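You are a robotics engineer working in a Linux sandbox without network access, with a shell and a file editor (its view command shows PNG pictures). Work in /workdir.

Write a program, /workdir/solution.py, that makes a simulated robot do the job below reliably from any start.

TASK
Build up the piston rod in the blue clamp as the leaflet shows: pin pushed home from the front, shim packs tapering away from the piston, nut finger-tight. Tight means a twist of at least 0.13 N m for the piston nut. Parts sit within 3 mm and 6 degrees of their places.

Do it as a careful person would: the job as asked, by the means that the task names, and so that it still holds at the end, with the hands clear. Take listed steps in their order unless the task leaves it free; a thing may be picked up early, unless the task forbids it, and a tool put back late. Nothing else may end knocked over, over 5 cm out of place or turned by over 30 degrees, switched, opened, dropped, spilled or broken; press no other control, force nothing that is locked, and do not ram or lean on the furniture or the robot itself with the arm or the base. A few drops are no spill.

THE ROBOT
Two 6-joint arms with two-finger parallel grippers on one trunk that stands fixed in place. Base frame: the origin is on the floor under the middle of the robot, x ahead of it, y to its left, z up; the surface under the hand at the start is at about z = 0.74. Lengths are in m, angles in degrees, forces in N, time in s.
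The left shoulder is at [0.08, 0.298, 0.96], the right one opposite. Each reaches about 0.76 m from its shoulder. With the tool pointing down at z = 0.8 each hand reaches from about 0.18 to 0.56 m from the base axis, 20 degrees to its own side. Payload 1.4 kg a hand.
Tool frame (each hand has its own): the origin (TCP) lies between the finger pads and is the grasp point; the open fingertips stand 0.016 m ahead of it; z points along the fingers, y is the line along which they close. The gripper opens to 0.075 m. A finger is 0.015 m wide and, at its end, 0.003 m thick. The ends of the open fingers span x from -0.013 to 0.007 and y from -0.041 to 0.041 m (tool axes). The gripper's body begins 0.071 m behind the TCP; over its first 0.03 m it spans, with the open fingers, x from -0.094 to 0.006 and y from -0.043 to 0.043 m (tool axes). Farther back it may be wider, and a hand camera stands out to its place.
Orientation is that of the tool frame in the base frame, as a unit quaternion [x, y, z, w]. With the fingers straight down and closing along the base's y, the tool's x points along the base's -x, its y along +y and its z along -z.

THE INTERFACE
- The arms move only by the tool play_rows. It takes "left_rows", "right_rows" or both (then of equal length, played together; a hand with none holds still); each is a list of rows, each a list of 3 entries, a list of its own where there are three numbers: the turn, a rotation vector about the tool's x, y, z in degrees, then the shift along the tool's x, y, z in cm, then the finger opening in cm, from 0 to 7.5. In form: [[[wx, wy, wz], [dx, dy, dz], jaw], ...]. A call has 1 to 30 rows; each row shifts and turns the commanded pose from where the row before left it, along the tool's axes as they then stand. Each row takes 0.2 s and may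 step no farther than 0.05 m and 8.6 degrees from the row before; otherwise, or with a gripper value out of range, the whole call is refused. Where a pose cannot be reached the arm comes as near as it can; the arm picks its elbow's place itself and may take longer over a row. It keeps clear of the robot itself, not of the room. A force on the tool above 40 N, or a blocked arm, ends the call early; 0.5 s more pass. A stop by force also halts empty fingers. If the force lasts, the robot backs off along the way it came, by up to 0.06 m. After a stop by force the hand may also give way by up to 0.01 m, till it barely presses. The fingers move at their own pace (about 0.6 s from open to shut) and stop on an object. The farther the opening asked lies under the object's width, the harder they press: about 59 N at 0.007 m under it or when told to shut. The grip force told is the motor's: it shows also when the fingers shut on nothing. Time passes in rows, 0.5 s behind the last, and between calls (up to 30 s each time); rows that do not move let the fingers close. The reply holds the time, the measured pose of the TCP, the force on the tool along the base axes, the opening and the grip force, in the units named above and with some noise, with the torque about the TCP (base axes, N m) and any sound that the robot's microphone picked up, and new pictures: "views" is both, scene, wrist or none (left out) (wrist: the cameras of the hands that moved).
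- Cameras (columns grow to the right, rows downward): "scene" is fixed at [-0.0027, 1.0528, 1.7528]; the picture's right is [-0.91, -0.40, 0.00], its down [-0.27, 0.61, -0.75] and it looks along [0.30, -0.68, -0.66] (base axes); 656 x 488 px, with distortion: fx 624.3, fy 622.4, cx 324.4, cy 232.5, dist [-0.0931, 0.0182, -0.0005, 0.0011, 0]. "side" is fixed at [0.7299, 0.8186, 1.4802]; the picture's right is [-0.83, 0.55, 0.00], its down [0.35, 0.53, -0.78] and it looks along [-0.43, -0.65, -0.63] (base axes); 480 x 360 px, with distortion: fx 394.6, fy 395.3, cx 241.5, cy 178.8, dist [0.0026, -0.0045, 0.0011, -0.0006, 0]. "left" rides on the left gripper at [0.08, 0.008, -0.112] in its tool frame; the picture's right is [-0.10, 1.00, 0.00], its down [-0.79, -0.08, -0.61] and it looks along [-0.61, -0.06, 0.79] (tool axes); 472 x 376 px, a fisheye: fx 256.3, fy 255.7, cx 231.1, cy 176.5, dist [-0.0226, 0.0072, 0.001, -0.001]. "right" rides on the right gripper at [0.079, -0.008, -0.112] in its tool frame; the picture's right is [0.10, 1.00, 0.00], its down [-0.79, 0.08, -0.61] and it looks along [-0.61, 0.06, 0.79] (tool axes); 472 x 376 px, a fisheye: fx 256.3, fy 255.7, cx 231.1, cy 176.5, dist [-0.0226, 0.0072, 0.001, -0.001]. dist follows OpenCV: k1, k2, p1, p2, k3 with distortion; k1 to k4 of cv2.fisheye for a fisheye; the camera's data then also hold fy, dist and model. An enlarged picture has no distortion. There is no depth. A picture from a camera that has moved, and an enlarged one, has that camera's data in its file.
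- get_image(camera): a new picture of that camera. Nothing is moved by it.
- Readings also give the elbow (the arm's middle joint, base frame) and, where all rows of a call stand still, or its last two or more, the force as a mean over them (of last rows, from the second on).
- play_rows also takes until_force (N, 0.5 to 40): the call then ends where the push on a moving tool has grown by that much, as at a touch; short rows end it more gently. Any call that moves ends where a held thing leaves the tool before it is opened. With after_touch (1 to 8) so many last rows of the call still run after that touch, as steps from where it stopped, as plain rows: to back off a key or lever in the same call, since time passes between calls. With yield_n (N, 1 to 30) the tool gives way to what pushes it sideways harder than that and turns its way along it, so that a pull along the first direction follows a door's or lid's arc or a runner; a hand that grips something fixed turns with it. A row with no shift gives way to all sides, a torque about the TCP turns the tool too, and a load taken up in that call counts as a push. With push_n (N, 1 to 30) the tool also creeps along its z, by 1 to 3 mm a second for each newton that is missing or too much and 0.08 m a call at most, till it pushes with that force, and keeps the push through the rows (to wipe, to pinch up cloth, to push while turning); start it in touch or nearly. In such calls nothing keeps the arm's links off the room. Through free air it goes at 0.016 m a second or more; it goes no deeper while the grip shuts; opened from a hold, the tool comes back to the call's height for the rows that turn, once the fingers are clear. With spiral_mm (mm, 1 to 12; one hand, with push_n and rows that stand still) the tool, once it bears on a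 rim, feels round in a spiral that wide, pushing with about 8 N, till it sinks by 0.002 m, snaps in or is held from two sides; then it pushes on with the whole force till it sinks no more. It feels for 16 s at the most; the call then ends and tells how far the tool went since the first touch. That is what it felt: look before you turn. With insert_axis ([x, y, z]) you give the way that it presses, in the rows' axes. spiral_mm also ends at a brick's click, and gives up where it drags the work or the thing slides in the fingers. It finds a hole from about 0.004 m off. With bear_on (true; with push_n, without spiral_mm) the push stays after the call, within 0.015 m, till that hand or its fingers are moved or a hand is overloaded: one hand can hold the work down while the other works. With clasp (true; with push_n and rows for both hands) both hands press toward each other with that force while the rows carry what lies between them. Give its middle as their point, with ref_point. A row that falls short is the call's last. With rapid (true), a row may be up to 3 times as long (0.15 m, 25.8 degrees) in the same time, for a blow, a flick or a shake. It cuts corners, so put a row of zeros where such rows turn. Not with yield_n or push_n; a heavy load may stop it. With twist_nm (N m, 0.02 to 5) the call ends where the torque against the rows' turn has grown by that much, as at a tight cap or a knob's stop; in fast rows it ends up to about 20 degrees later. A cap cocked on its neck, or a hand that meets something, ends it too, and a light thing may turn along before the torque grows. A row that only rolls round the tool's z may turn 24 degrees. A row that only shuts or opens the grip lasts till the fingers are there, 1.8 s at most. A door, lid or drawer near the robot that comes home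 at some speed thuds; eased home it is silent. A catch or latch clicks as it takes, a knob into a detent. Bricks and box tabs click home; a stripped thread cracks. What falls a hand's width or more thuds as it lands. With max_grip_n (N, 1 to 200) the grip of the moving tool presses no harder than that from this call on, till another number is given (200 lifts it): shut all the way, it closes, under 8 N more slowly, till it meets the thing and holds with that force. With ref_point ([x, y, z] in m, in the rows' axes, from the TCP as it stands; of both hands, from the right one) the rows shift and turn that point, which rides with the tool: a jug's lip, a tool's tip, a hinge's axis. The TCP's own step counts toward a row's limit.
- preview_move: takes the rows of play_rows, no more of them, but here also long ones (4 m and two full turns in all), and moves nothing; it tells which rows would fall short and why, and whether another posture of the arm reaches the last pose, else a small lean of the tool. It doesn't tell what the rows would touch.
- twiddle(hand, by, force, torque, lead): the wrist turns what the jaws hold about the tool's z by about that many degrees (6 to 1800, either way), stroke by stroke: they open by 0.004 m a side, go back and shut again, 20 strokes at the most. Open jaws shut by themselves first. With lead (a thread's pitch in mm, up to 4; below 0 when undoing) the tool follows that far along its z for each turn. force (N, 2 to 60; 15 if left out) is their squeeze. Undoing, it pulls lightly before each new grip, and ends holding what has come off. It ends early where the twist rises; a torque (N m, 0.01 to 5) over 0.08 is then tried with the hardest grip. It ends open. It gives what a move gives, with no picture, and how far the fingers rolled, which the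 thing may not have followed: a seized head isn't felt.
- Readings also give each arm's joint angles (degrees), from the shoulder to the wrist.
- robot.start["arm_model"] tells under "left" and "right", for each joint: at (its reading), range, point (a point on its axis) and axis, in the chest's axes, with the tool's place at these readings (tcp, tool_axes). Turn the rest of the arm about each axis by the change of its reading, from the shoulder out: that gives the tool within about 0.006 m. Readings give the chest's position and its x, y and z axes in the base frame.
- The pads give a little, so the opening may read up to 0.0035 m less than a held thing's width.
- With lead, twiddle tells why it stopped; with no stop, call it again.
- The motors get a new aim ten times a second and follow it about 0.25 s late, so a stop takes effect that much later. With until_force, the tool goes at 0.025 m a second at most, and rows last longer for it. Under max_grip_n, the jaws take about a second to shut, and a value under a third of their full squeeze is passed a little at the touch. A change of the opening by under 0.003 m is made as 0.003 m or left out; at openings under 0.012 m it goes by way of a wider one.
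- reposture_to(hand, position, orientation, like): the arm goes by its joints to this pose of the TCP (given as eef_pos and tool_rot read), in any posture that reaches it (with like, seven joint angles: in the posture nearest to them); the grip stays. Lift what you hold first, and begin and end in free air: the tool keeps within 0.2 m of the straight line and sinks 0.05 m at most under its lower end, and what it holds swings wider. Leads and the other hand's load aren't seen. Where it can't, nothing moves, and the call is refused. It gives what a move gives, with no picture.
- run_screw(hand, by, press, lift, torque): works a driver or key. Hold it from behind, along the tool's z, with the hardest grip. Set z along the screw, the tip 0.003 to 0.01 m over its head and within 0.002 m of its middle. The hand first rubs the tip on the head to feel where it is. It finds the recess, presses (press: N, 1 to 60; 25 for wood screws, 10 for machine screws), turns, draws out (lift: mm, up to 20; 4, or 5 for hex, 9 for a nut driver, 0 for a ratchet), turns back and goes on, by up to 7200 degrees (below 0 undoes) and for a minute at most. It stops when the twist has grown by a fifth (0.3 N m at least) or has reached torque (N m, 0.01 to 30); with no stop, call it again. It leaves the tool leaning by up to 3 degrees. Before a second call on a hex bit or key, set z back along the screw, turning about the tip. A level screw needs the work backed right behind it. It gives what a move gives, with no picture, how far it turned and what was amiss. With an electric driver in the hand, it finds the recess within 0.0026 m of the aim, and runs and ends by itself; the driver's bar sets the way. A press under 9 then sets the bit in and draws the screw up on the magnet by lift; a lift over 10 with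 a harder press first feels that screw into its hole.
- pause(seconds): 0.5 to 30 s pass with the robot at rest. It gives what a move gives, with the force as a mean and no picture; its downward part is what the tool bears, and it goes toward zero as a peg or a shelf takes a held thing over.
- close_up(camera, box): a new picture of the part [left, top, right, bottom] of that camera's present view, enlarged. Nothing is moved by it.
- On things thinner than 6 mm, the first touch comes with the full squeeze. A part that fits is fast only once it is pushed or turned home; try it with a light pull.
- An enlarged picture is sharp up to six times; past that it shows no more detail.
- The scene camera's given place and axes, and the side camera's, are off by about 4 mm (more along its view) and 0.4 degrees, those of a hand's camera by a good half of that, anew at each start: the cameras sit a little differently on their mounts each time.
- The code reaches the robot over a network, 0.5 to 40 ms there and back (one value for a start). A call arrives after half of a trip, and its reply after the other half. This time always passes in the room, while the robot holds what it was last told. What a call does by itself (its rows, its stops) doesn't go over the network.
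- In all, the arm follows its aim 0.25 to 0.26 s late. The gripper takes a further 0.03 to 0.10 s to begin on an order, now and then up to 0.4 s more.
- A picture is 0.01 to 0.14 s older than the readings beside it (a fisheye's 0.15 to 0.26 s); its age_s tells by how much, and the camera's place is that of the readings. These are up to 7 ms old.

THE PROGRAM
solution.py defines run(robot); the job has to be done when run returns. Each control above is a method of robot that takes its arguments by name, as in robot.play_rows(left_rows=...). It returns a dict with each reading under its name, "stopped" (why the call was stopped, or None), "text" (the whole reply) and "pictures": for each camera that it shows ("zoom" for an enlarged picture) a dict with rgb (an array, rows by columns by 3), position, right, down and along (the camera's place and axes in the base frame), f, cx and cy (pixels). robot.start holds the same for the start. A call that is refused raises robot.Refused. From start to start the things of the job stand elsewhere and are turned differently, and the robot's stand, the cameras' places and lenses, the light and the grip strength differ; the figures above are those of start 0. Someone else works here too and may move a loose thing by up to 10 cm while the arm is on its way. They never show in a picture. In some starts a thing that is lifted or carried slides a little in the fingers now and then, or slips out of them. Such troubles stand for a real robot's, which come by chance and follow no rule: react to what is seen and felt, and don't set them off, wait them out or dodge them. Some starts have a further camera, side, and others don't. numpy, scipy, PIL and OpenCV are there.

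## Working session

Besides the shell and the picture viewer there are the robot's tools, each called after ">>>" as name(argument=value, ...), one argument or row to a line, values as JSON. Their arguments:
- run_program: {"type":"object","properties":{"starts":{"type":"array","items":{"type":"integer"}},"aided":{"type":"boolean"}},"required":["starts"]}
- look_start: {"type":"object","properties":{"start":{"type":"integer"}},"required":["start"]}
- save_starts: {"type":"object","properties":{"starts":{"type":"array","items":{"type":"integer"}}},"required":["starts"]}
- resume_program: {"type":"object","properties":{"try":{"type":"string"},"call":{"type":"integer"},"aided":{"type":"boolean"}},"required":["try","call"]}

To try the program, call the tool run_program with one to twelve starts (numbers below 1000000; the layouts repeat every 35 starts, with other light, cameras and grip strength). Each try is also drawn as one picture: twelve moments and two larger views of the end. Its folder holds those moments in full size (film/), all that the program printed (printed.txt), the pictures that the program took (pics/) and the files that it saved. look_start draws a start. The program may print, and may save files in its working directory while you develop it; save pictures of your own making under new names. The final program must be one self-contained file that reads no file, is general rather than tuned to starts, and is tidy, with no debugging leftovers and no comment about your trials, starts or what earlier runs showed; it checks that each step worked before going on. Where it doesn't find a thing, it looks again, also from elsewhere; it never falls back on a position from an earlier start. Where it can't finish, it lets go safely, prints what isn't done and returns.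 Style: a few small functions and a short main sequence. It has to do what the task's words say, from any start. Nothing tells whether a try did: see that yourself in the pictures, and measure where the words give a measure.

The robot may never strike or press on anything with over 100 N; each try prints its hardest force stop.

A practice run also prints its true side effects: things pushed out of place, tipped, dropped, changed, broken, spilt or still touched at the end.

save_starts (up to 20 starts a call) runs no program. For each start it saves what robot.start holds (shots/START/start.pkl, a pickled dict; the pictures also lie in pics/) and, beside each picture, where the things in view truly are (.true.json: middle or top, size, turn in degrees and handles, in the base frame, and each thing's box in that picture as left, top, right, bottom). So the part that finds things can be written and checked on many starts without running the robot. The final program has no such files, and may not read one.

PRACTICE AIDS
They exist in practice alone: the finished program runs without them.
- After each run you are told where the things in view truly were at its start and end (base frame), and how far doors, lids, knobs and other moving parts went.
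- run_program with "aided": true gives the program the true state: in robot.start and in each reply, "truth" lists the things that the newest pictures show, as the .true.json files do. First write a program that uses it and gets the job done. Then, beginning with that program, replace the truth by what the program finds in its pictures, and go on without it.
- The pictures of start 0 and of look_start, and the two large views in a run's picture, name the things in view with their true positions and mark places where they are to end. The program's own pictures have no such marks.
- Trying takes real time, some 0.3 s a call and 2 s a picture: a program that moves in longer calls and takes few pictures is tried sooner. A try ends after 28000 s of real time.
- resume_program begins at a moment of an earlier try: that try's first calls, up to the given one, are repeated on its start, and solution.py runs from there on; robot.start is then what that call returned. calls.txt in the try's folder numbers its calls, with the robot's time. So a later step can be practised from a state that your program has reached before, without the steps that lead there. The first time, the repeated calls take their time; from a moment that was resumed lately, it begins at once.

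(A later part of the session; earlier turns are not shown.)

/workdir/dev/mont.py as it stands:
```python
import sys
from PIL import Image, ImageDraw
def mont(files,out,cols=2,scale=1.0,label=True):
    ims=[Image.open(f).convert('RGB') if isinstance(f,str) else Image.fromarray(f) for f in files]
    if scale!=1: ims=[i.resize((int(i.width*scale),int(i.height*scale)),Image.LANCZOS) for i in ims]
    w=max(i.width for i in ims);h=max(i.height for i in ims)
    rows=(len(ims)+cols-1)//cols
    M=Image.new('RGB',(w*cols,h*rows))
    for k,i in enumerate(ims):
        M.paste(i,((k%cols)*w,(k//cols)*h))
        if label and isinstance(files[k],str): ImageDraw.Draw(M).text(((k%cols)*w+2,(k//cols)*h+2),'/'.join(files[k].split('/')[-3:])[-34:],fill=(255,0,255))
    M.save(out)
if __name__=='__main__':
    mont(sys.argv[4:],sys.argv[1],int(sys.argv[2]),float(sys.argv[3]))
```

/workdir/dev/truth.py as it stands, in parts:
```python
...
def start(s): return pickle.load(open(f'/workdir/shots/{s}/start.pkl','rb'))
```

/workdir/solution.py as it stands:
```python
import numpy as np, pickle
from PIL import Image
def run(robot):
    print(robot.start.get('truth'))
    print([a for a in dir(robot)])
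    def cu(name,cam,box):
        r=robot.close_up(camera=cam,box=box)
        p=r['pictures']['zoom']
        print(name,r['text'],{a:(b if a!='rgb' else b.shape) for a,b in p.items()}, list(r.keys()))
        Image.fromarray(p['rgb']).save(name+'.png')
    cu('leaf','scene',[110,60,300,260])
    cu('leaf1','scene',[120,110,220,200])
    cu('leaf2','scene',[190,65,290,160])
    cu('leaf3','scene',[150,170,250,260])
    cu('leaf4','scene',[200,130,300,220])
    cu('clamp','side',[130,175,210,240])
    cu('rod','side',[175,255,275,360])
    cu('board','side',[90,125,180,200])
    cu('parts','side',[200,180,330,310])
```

```bash
cd /workdir/dev
cat > lib0.py <<'E'
import numpy as np, pickle, cv2, time
from PIL import Image
from scipy.spatial.transform import Rotation as Rot
np.set_printoptions(precision=4,suppress=True,linewidth=200)
UP=np.array([0,0,1.])
def rot(axis,deg): return Rot.from_rotvec(np.radians(deg)*np.asarray(axis,float)).as_matrix()
def attitude(h,t,bank=0): return rot(UP,h)@rot([1,0,0],bank)@rot([0,1,0],-t)@np.diag([1.,-1,-1])
def rv(R): return Rot.from_matrix(R).as_rotvec(degrees=True)
def project(p,X):
    c=(np.asarray(X,float)-p['position'])@np.array([p['right'],p['down'],p['along']]).T
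    x,y=c[...,0]/c[...,2],c[...,1]/c[...,2];k=p.get('dist');r2=x*x+y*y
    if p.get('model')=='fisheye':
        r=np.sqrt(r2)+1e-12;t=np.arctan(r);s=t*(1+k[0]*t**2+k[1]*t**4+k[2]*t**6+k[3]*t**8)/r;x,y=x*s,y*s
    elif k is not None:
        s=1+k[0]*r2+k[1]*r2*r2;x,y=x*s+2*k[2]*x*y+k[3]*(r2+2*x*x),y*s+k[2]*(r2+2*y*y)+2*k[3]*x*y
    return np.stack([p['f']*x+p['cx'],p.get('fy',p['f'])*y+p['cy']],-1)
class Arm:
    def __init__(s,robot,name):
        s.robot,s.name=robot,name;s.read(robot.start);s.cp,s.cR=s.p.copy(),s.R.copy();s.jaw=s.w
        pic=robot.start['pictures'].get(name) or robot.get_image(camera=name)['pictures'][name]
        s.pic=pic;s.cam_p=s.R.T@(pic['position']-s.p);s.cam_R=s.R.T@np.array([pic['right'],pic['down'],pic['along']]).T
    def read(s,r):
        n=s.name;s.r=r;s.p=np.array(r[n+'_eef_pos']);s.R=Rot.from_quat(r[n+'_tool_rot']).as_matrix();s.w=r[n+'_grip_width'];s.F=np.array(r[n+'_contact_force']);s.T=np.array(r[n+'_torque'])
    def play(s,rows,**k):
        r=s.robot.play_rows(**{s.name+'_rows':rows},**k);s.read(r)
        if r['stopped']: print('STOPPED',r['stopped'])
        return r
    def go(s,p=None,R=None,jaw=None,step=.025,turn=7,hold=0,**k):
        p=s.cp if p is None else np.array(p,float);R=s.cR if R is None else R
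        if jaw is not None:s.jaw=jaw
        w=rv(s.cR.T@R);d=p-s.cp;n=max(1,int(np.ceil(max(np.linalg.norm(d)/step,np.linalg.norm(w)/turn))))
        rows=[];C=s.cR
        for i in range(n):
            rows.append([list(map(float,w/n)),list(map(float,C.T@d/n*100)),s.jaw*100]);C=C@Rot.from_rotvec(w/n,degrees=True).as_matrix()
        rows+=[[[0,0,0],[0,0,0],s.jaw*100]]*hold
        for i in range(0,len(rows),30): r=s.play(rows[i:i+30],**k)
        s.cp,s.cR=p.copy(),R.copy();return r
    def show(s,tag=''):
        print(tag,s.name,'t',s.r['t'],'p',s.p,'err',((s.p-s.cp)*1000).round(1),'rot',rv(s.R@s.cR.T).round(2),'F',s.F,'T',s.T,'w',s.w,s.r[s.name+'_grasp_force'],s.r[s.name+'_joint angles'])
    def cam(s):
        A=s.R@s.cam_R
        return dict(s.pic,position=s.p+s.R@s.cam_p,right=A[:,0],down=A[:,1],along=A[:,2])
def save(name,p,**extra):
    Image.fromarray(p['rgb']).save(name+'.png');pickle.dump(dict(p,**extra),open(name+'.pkl','wb'))
def zoom(robot,name,cam,X,half,arm=None):
    c=arm.cam() if arm else robot.start['pictures'][cam]
    u,v=project(c,X);h=c['f']*half/np.linalg.norm(np.array(X)-c['position']);H,W=c['rgb'].shape[:2]
    box=[int(max(0,u-h*W/H)),int(max(0,v-h)),int(min(W,u+h*W/H)),int(min(H,v+h))]
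    try: r=robot.close_up(camera=cam,box=box)
    except robot.Refused as e: print(name,box,'refused',e);return
    p=r['pictures']['zoom'];print(name,box,p['f'],p['cx'],p['cy'],p['rgb'].shape)
    save(name,p,**(dict(tp=arm.p,tR=arm.R,w=arm.w) if arm else {}),truth=r.get('truth'));return p
def snap(robot,name,arm):
    r=robot.get_image(camera=arm.name);p=r['pictures'][arm.name];save(name,p,tp=arm.p,tR=arm.R,w=arm.w,truth=r.get('truth'));return p
E
cat > e1.py <<'E'
def run(robot):
    L,Rr=Arm(robot,'left'),Arm(robot,'right')
    for i in range(3): r=L.go(hold=1);L.show('zero')
    print(r['text'],r.keys())
    C=np.array([.48,.109,.80])
    L.go([.40,.2,1.0],attitude(-110,20));L.show()
    L.go(C+[0,0,.06],attitude(-100,45));L.show()
    L.go(hold=3);L.show()
    snap(robot,'b45',L)
    zoom(robot,'b45_z','left',L.p,.06,L)
    zoom(robot,'b45_z2','left',C,.035,L)
    zoom(robot,'b45_s','side',L.p+[0,.05,.05],.13)
    zoom(robot,'b45_s2','scene',L.p+[0,.05,.05],.13)
    for ax in range(3):
        for d in [1]*6+[-1]*8+[2]:
            L.go(L.cp+np.eye(3)[ax]*d*.001);L.show(f'{ax} {d}')
    Rr.go([.40,-.12,.92],attitude(-135,-55));Rr.show()
    snap(robot,'r_view',Rr)
    zoom(robot,'r_z','right',L.p+[0,.03,.05],.12,Rr)
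    L.go(jaw=0,hold=4);L.show()
    zoom(robot,'shut_z','left',L.p,.04,L)
    zoom(robot,'shut_r','right',L.p,.05,Rr)
    zoom(robot,'shut_s','side',L.p,.06)
    L.go([.40,.2,1.0],attitude(-110,20),jaw=.075);L.show()
    L.go([.35,.3,1.0],attitude(180,0));L.show()
    Rr.go([.52,.02,1.0],attitude(-155,-45));Rr.show()
    snap(robot,'r_leaf',Rr)
    for i,box in enumerate([[60,40,240,180],[220,40,400,180],[60,140,240,280],[220,140,400,280]]):
        save(f'leaf{i}',robot.close_up(camera='right',box=box)['pictures']['zoom'])
E
cat lib0.py e1.py > ../solution.py
```

```text
(no output)
```

>>> run_program(
  starts=[0],
  aided=true,
)

```text
start 0: the program ran to its end; ended at 55 s after 71 calls; force stops 0; side effects: none; picture: runs/004_start0/film.png
truly, at the start (base frame, m): eyed piston rod middle [0.516, 0.453, 0.852], turned -101.0 degrees; clamp pin middle [0.497, 0.355, 0.772], turned -101.0 degrees; bump washer middle [0.486, -0.106, 0.763], turned -54.0 degrees; bump rubber middle [0.287, 0.233, 0.755], turned -47.0 degrees; end cover middle [0.366, 0.159, 0.746], turned 50.0 degrees; seal head middle [0.673, 0.283, 0.751], turned 22.0 degrees; rod seal middle [0.314, 0.071, 0.744], turned -46.0 degrees; seal keeper middle [0.411, -0.249, 0.763], turned -54.0 degrees; top-out spring middle [0.327, 0.471, 0.755], turned 113.0 degrees; spring collar middle [0.311, 0.351, 0.744], turned -98.0 degrees; stop plate middle [0.512, -0.265, 0.764], turned -54.0 degrees; small shim pack middle [0.528, -0.164, 0.763], turned -54.0 degrees; large shim pack middle [0.454, -0.307, 0.763], turned -54.0 degrees; banded piston middle [0.388, 0.3, 0.747], turned 71.0 degrees; large shim pack middle [0.47, -0.206, 0.763], turned -54.0 degrees;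 medium shim pack middle [0.369, -0.19, 0.763], turned -54.0 degrees
truly, at the end (base frame, m): eyed piston rod middle [0.516, 0.453, 0.852], turned -101.0 degrees; clamp pin middle [0.497, 0.355, 0.772], turned -101.0 degrees; bump washer middle [0.486, -0.106, 0.763], turned -54.0 degrees; bump rubber middle [0.287, 0.233, 0.755], turned -47.0 degrees; end cover middle [0.366, 0.159, 0.746], turned 50.0 degrees; seal head middle [0.673, 0.283, 0.751], turned 22.0 degrees; rod seal middle [0.314, 0.071, 0.744], turned -46.0 degrees; seal keeper middle [0.411, -0.249, 0.763], turned -54.0 degrees; top-out spring middle [0.327, 0.471, 0.755], turned 113.0 degrees; spring collar middle [0.311, 0.351, 0.744], turned -98.0 degrees; stop plate middle [0.512, -0.265, 0.764], turned -54.0 degrees; small shim pack middle [0.528, -0.164, 0.763], turned -54.0 degrees; large shim pack middle [0.454, -0.307, 0.763], turned -54.0 degrees; banded piston middle [0.388, 0.3, 0.747], turned 71.0 degrees; large shim pack middle [0.47, -0.206, 0.763], turned -54.0 degrees; medium shim pack middle [0.369, -0.19, 0.763], turned -54.0 degrees
 -2.7] rot [ 0.23  0.29 -0.05] F [2.2 0.2 0. ] T [ 0.02  0.   -0.02] w 0.075 0.1 [5.8, 50.7, 0.0, 77.8, 56.1, 45.4, 84.0]
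2 -1 left t 38.2 p [0.4784 0.1097 0.86  ] err [-1.6  0.7 -3. ] rot [0.2  0.33 0.02] F [-3.1 -1.1 -0.1] T [-0.02  0.01 -0.02] w 0.075 0.0 [5.7, 50.7, 0.0, 78.0, 55.9, 45.4, 84.0]
2 -1 left t 39.0 p [0.4783 0.109  0.8603] err [-1.7  0.  -1.7] rot [ 0.23  0.29 -0.05] F [ 0.9 -0.5 -0.2] T [ 0.   -0.02  0.04] w 0.075 0.0 [5.8, 50.7, 0.0, 78.0, 55.9, 45.4, 84.0]
2 -1 left t 39.7 p [0.4787 0.1091 0.8601] err [-1.3  0.1 -0.9] rot [0.22 0.15 0.01] F [-1.5 -0.4  0.4] T [-0.01 -0.02 -0.02] w 0.075 0.1 [5.8, 50.7, 0.0, 78.0, 55.7, 45.4, 84.0]
2 -1 left t 40.4 p [0.4787 0.1087 0.86  ] err [-1.3 -0.3 -0. ] rot [ 0.21  0.08 -0.14] F [-3.  -0.7  0.3] T [ 0.02 -0.05  0.  ] w 0.075 0.2 [5.8, 50.8, 0.0, 77.9, 55.7, 45.4, 83.9]
2 -1 left t 41.1 p [0.4798 0.109  0.8589] err [-0.2  0.  -0.1] rot [ 0.2  -0.07 -0.08] F [ 0.4 -0.5  1. ] T [0.   0.04 0.  ] w 0.075 0.1 [5.8, 50.9, 0.0, 77.8, 55.5, 45.4, 83.9]
2 -1 left t 41.9 p [0.4798 0.1089 0.8589] err [-0.2 -0.1  0.9] rot [ 0.2  -0.07 -0.08] F [-0.3 -0.8  1.4] T [ 0.03  0.02 -0.01] w 0.075 0.2 [5.8, 50.9, 0.0, 77.8, 55.5, 45.4, 83.9]
2 2 left t 42.6 p [0.4797 0.109  0.8591] err [-0.3  0.  -0.9] rot [ 0.2  -0.07 -0.08] F [ 0.8 -0.4  0. ] T [-0.03  0.01  0.  ] w 0.075 0.0 [5.8, 50.9, 0.0, 77.8, 55.5, 45.4, 83.9]
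 right t 45.7 p [ 0.3997 -0.1204  0.9202] err [-0.3 -0.4  0.2] rot [-0.32  0.13 -0.2 ] F [-1.7 -0.8  0.9] T [-0.01  0.05 -0.02] w 0.075 0.0 [21.3, -3.6, 0.0, 137.3, -6.1, 71.0, -14.2]
r_z [208, 88, 400, 242] 511.5 48.1 266.8 (472, 472, 3)
 left t 47.9 p [0.4789 0.1086 0.8584] err [-1.1 -0.4 -1.6] rot [0.11 0.11 0.11] F [ 0.1 -0.6  0.1] T [0.   0.01 0.04] w 0.0 45.3 [5.8, 50.8, 0.0, 78.4, 55.1, 45.3, 84.3]
shut_z [137, 91, 325, 240] 586.2 236.1 264.9 (472, 472, 3)
shut_r [256, 96, 341, 163] 1240.6 -121.1 486.5 (472, 472, 3)
shut_s [133, 163, 198, 212] 2893.4 796.8 115.6 (358, 480, 3)
 left t 50.5 p [0.4015 0.1982 0.9956] err [ 1.5 -1.8 -4.4] rot [-0.44  0.36  0.03] F [ 0.4  0.3 -0.5] T [0.01 0.   0.04] w 0.0748 0.1 [1.3, 25.4, 0.0, 75.8, 85.8, 70.6, 70.1]
 left t 51.9 p [0.3854 0.2259 0.9958] err [ 35.4 -74.1  -4.2] rot [-9.03 12.59 50.61] F [ 1.7 -0.5  1.4] T [ 0.    0.03 -0.02] w 0.0748 0.0 [0.5, 25.0, 0.0, 74.4, 87.9, 76.8, 50.6]
 right t 54.2 p [0.5193 0.02   0.9999] err [-0.7  0.  -0.1] rot [0.13 0.05 0.33] F [-3.3 -2.2 -1.2] T [ 0.04 -0.01  0.06] w 0.075 0.1 [36.5, 35.2, 0.0, 62.6, 37.8, 97.8, 8.1]
```

```bash
cd /workdir/runs/004_start0; cut -c1-130 printed.txt | grep -v '^[012] ' | head -40; grep '^[012] ' printed.txt | sed 's/left t.*err//; s/rot.*//' | paste - - - - ; python3 ../../dev/mont.py ../../tmp/a.png 3 0.9 b45.png b45_z.png b45_z2.png b45_s.png b45_s2.png r_view.png r_z.png shut_z.png shut_r.png
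```

```text
zero left t 0.9 p [0.3425 0.2653 0.981 ] err [0.  0.2 0. ] rot [-0.   -0.    0.11] F [-0.3  0.5  0.4] T [ 0.02 -0.01 -0.01] w 0.07
zero left t 1.9 p [0.3425 0.2653 0.981 ] err [0.  0.2 0. ] rot [-0.   -0.    0.11] F [0.  0.4 0.1] T [-0.05  0.01  0.04] w 0.075 0
zero left t 2.8 p [0.3425 0.2653 0.981 ] err [0.  0.2 0. ] rot [-0.   -0.    0.11] F [ 0.2  0.4 -0.5] T [-0.02  0.    0.02] w 0.07
t: 2.8
left_eef_pos: [0.3425, 0.2653, 0.981]
left_tool_rot: [-0.001, 1.0, 0.002, 0.0]
left_contact_force: [0.2, 0.4, -0.5]
left_mean force: [0.12, 0.2, 0.07]
left_torque: [-0.02, 0.0, 0.02]
left_grip_width: 0.075
left_grasp_force: 0.0
left_joint angles: [6.2, 12.3, 0.0, 90.7, 77.0, 90.2, 6.3]
left_elbow: [0.1361, 0.2919, 1.2181]
right_eef_pos: [0.2934, -0.4121, 0.9805]
right_tool_rot: [0.002, 1.0, -0.005, 0.002]
right_contact_force: [-0.6, -0.6, -0.3]
right_mean force: [0.08, 0.12, 0.0]
right_torque: [0.01, 0.01, -0.02]
right_grip_width: 0.075
right_grasp_force: 0.0
right_joint angles: [-21.8, 5.5, 0.0, 98.6, 75.5, 90.5, -21.5]
right_elbow: [0.102, -0.3171, 1.223]
left joints allow a turn about the tool's z of: [130.0, -110.0]
chest position: [-0.0, 0.0, 0.96]
chest axes: [[1.0, 0.0, 0.0], [0.0, 1.0, 0.0], [0.0, 0.0, 1.0]] dict_keys(['stopped', 'text', 't', 'left_eef_pos', 'left_tool_rot'
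 left t 5.5 p [0.4003 0.1998 1.0002] err [ 0.3 -0.2  0.2] rot [ 0.15  0.04 -0.28] F [-1.5 -0.1  0.4] T [ 0.03 -0.03 -0.06] w 0.075
 left t 7.7 p [0.4792 0.1104 0.8597] err [-0.8  1.4 -0.3] rot [ 0.33 -0.23 -0.02] F [-2.2 -0.3  0.1] T [ 0.02  0.01 -0.03] w 0.075
 left t 9.0 p [0.4792 0.1105 0.8598] err [-0.8  1.5 -0.2] rot [ 0.33 -0.23 -0.02] F [-1.1  0.1  0.3] T [0.02 0.01 0.01] w 0.075 0.
b45_z [91, 53, 372, 277] 345.8 234.9 258.1 (472, 472, 3)
b45_z2 [178, 130, 292, 222] 1029.9 219.0 237.9 (472, 472, 3)
b45_s [97, 126, 248, 239] 1253.7 458.9 167.5 (358, 480, 3)
b45_s2 [203, 151, 368, 274] 2461.0 482.5 323.9 (489, 656, 3)
 right t 45.7 p [ 0.3997 -0.1204  0.9202] err [-0.3 -0.4  0.2] rot [-0.32  0.13 -0.2 ] F [-1.7 -0.8  0.9] T [-0.01  0.05 -0.02] w 
r_z [208, 88, 400, 242] 511.5 48.1 266.8 (472, 472, 3)
 left t 47.9 p [0.4789 0.1086 0.8584] err [-1.1 -0.4 -1.6] rot [0.11 0.11 0.11] F [ 0.1 -0.6  0.1] T [0.   0.01 0.04] w 0.0 45.3 [
shut_z [137, 91, 325, 240] 586.2 236.1 264.9 (472, 472, 3)
shut_r [256, 96, 341, 163] 1240.6 -121.1 486.5 (472, 472, 3)
shut_s [133, 163, 198, 212] 2893.4 796.8 115.6 (358, 480, 3)
 left t 50.5 p [0.4015 0.1982 0.9956] err [ 1.5 -1.8 -4.4] rot [-0.44  0.36  0.03] F [ 0.4  0.3 -0.5] T [0.01 0.   0.04] w 0.0748 
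 left t 51.9 p [0.3854 0.2259 0.9958] err [ 35.4 -74.1  -4.2] rot [-9.03 12.59 50.61] F [ 1.7 -0.5  1.4] T [ 0.    0.03 -0.02] w 0
0 1  [ 0.2  0.8 -0.1] 	0 1  [0.2 1.2 0.2] 	0 1  [0.  1.5 1.5] 	0 1  [0.4 2.4 1. ] 
0 1  [0.7 1.3 0.9] 	0 1  [-0.2  1.3  0.9] 	0 -1  [-0.2  0.3  0.6] 	0 -1  [1.  1.  0.2] 
0 -1  [-0.2  1.  -1.7] 	0 -1  [-0.5  0.7 -2.4] 	0 -1  [ 0.2  1.  -2.4] 	0 -1  [ 0.2  1.5 -2.8] 
0 -1  [-0.6  1.  -3.7] 	0 -1  [ 0.2  1.  -3.9] 	0 2  [-1.1  0.7 -2.7] 	1 1  [ 0.2  1.3 -1.9] 
1 1  [ 0.3  0.6 -1.7] 	1 1  [ 0.  -0.2 -1.5] 	1 1  [ 0.6  0.  -0.4] 	1 1  [ 0.6 -0.2 -0.4] 
1 1  [ 0.6 -0.4 -0.4] 	1 -1  [ 0.1  0.2 -0.6] 	1 -1  [ 0.   0.7 -0.7] 	1 -1  [ 0.   0.3 -0.9] 
1 -1  [-0.1  1.7 -1. ] 	1 -1  [ 0.4  1.6 -0.5] 	1 -1  [ 0.3  0.9 -0.6] 	1 -1  [ 0.4  1.2 -0.8] 
1 -1  [ 0.6  0.2 -0.6] 	1 2  [ 1.   0.2 -0.5] 	2 1  [ 0.7 -0.1 -1.7] 	2 1  [ 0.5 -0.2 -2.2] 
2 1  [ 0.2  0.  -3.3] 	2 1  [-0.1 -0.1 -3.6] 	2 1  [-0.3 -0.1 -3.2] 	2 1  [-0.3 -0.2 -3.4] 
2 -1  [-0.4 -0.2 -2.9] 	2 -1  [-1.   0.2 -2.7] 	2 -1  [-1.6  0.7 -3. ] 	2 -1  [-1.7  0.  -1.7] 
2 -1  [-1.3  0.1 -0.9] 	2 -1  [-1.3 -0.3 -0. ] 	2 -1  [-0.2  0.  -0.1] 	2 -1  [-0.2 -0.1  0.9] 
2 2  [-0.3  0.  -0.9] 			
```

View /workdir/tmp/a.png

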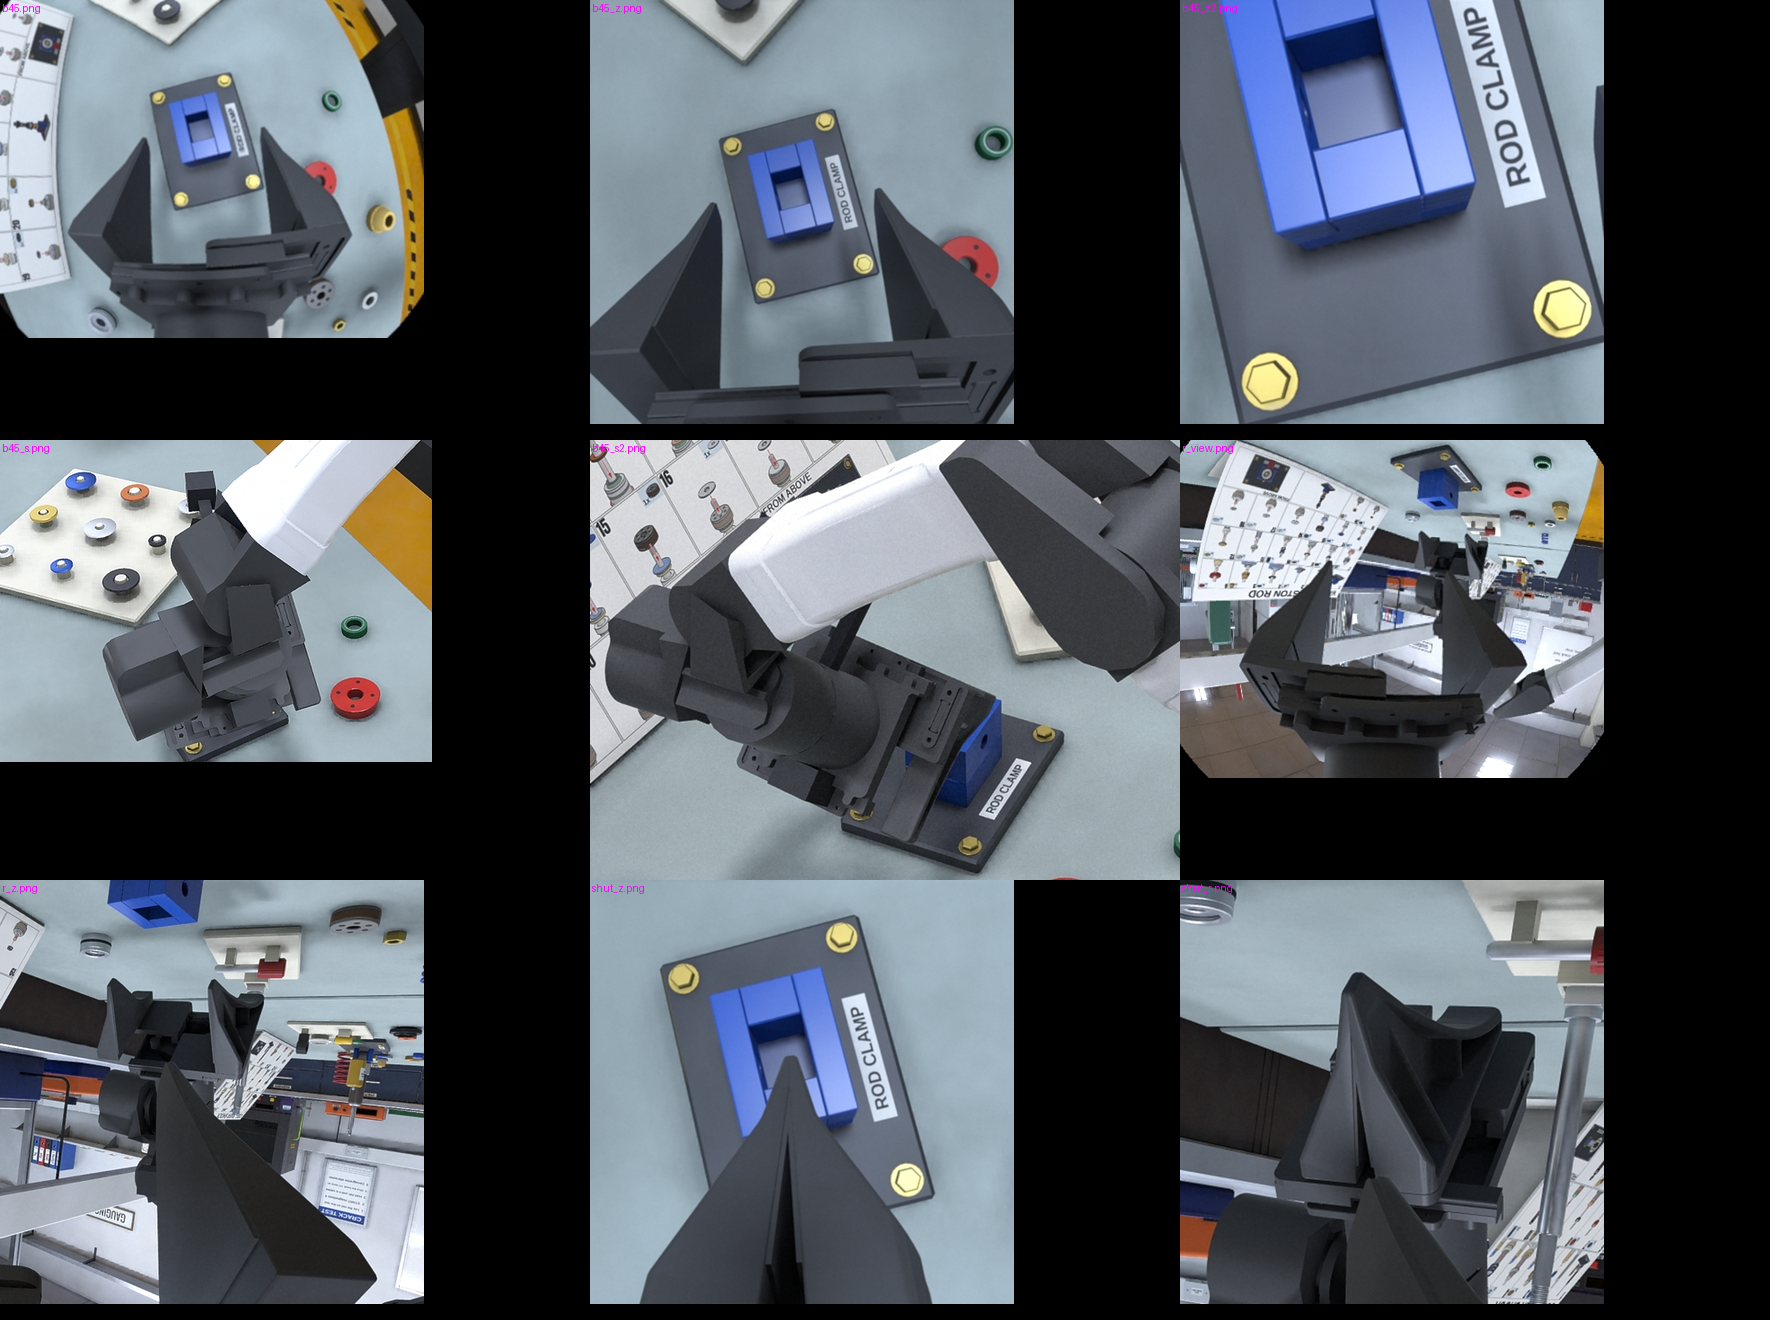

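```bash
cd /workdir
cd runs/004_start0; python3 -c "
from PIL import Image
import sys; sys.path.insert(0,'../../dev')
from mont import mont
import numpy as np
mont([np.array(Image.open(f'leaf{i}.png').rotate(180)) for i in (3,2,1,0)],'../../tmp/a.png',2)
"
```

```text
(no output)
```

View /workdir/tmp/a.png

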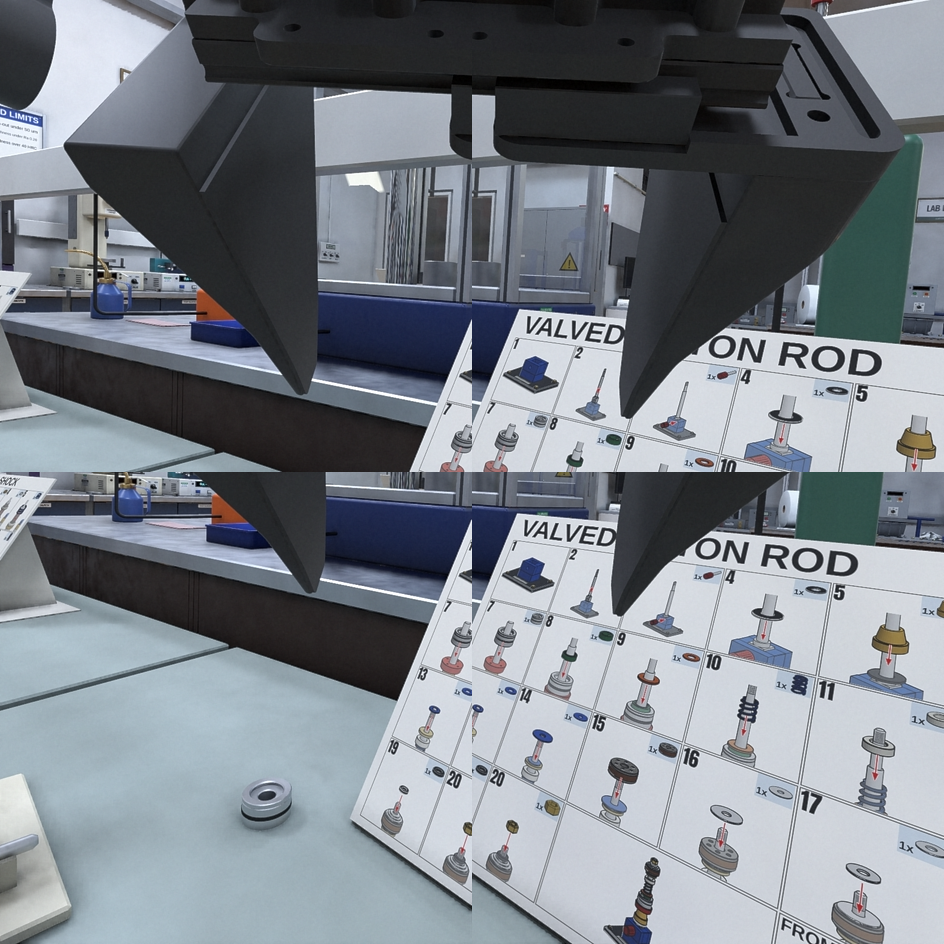

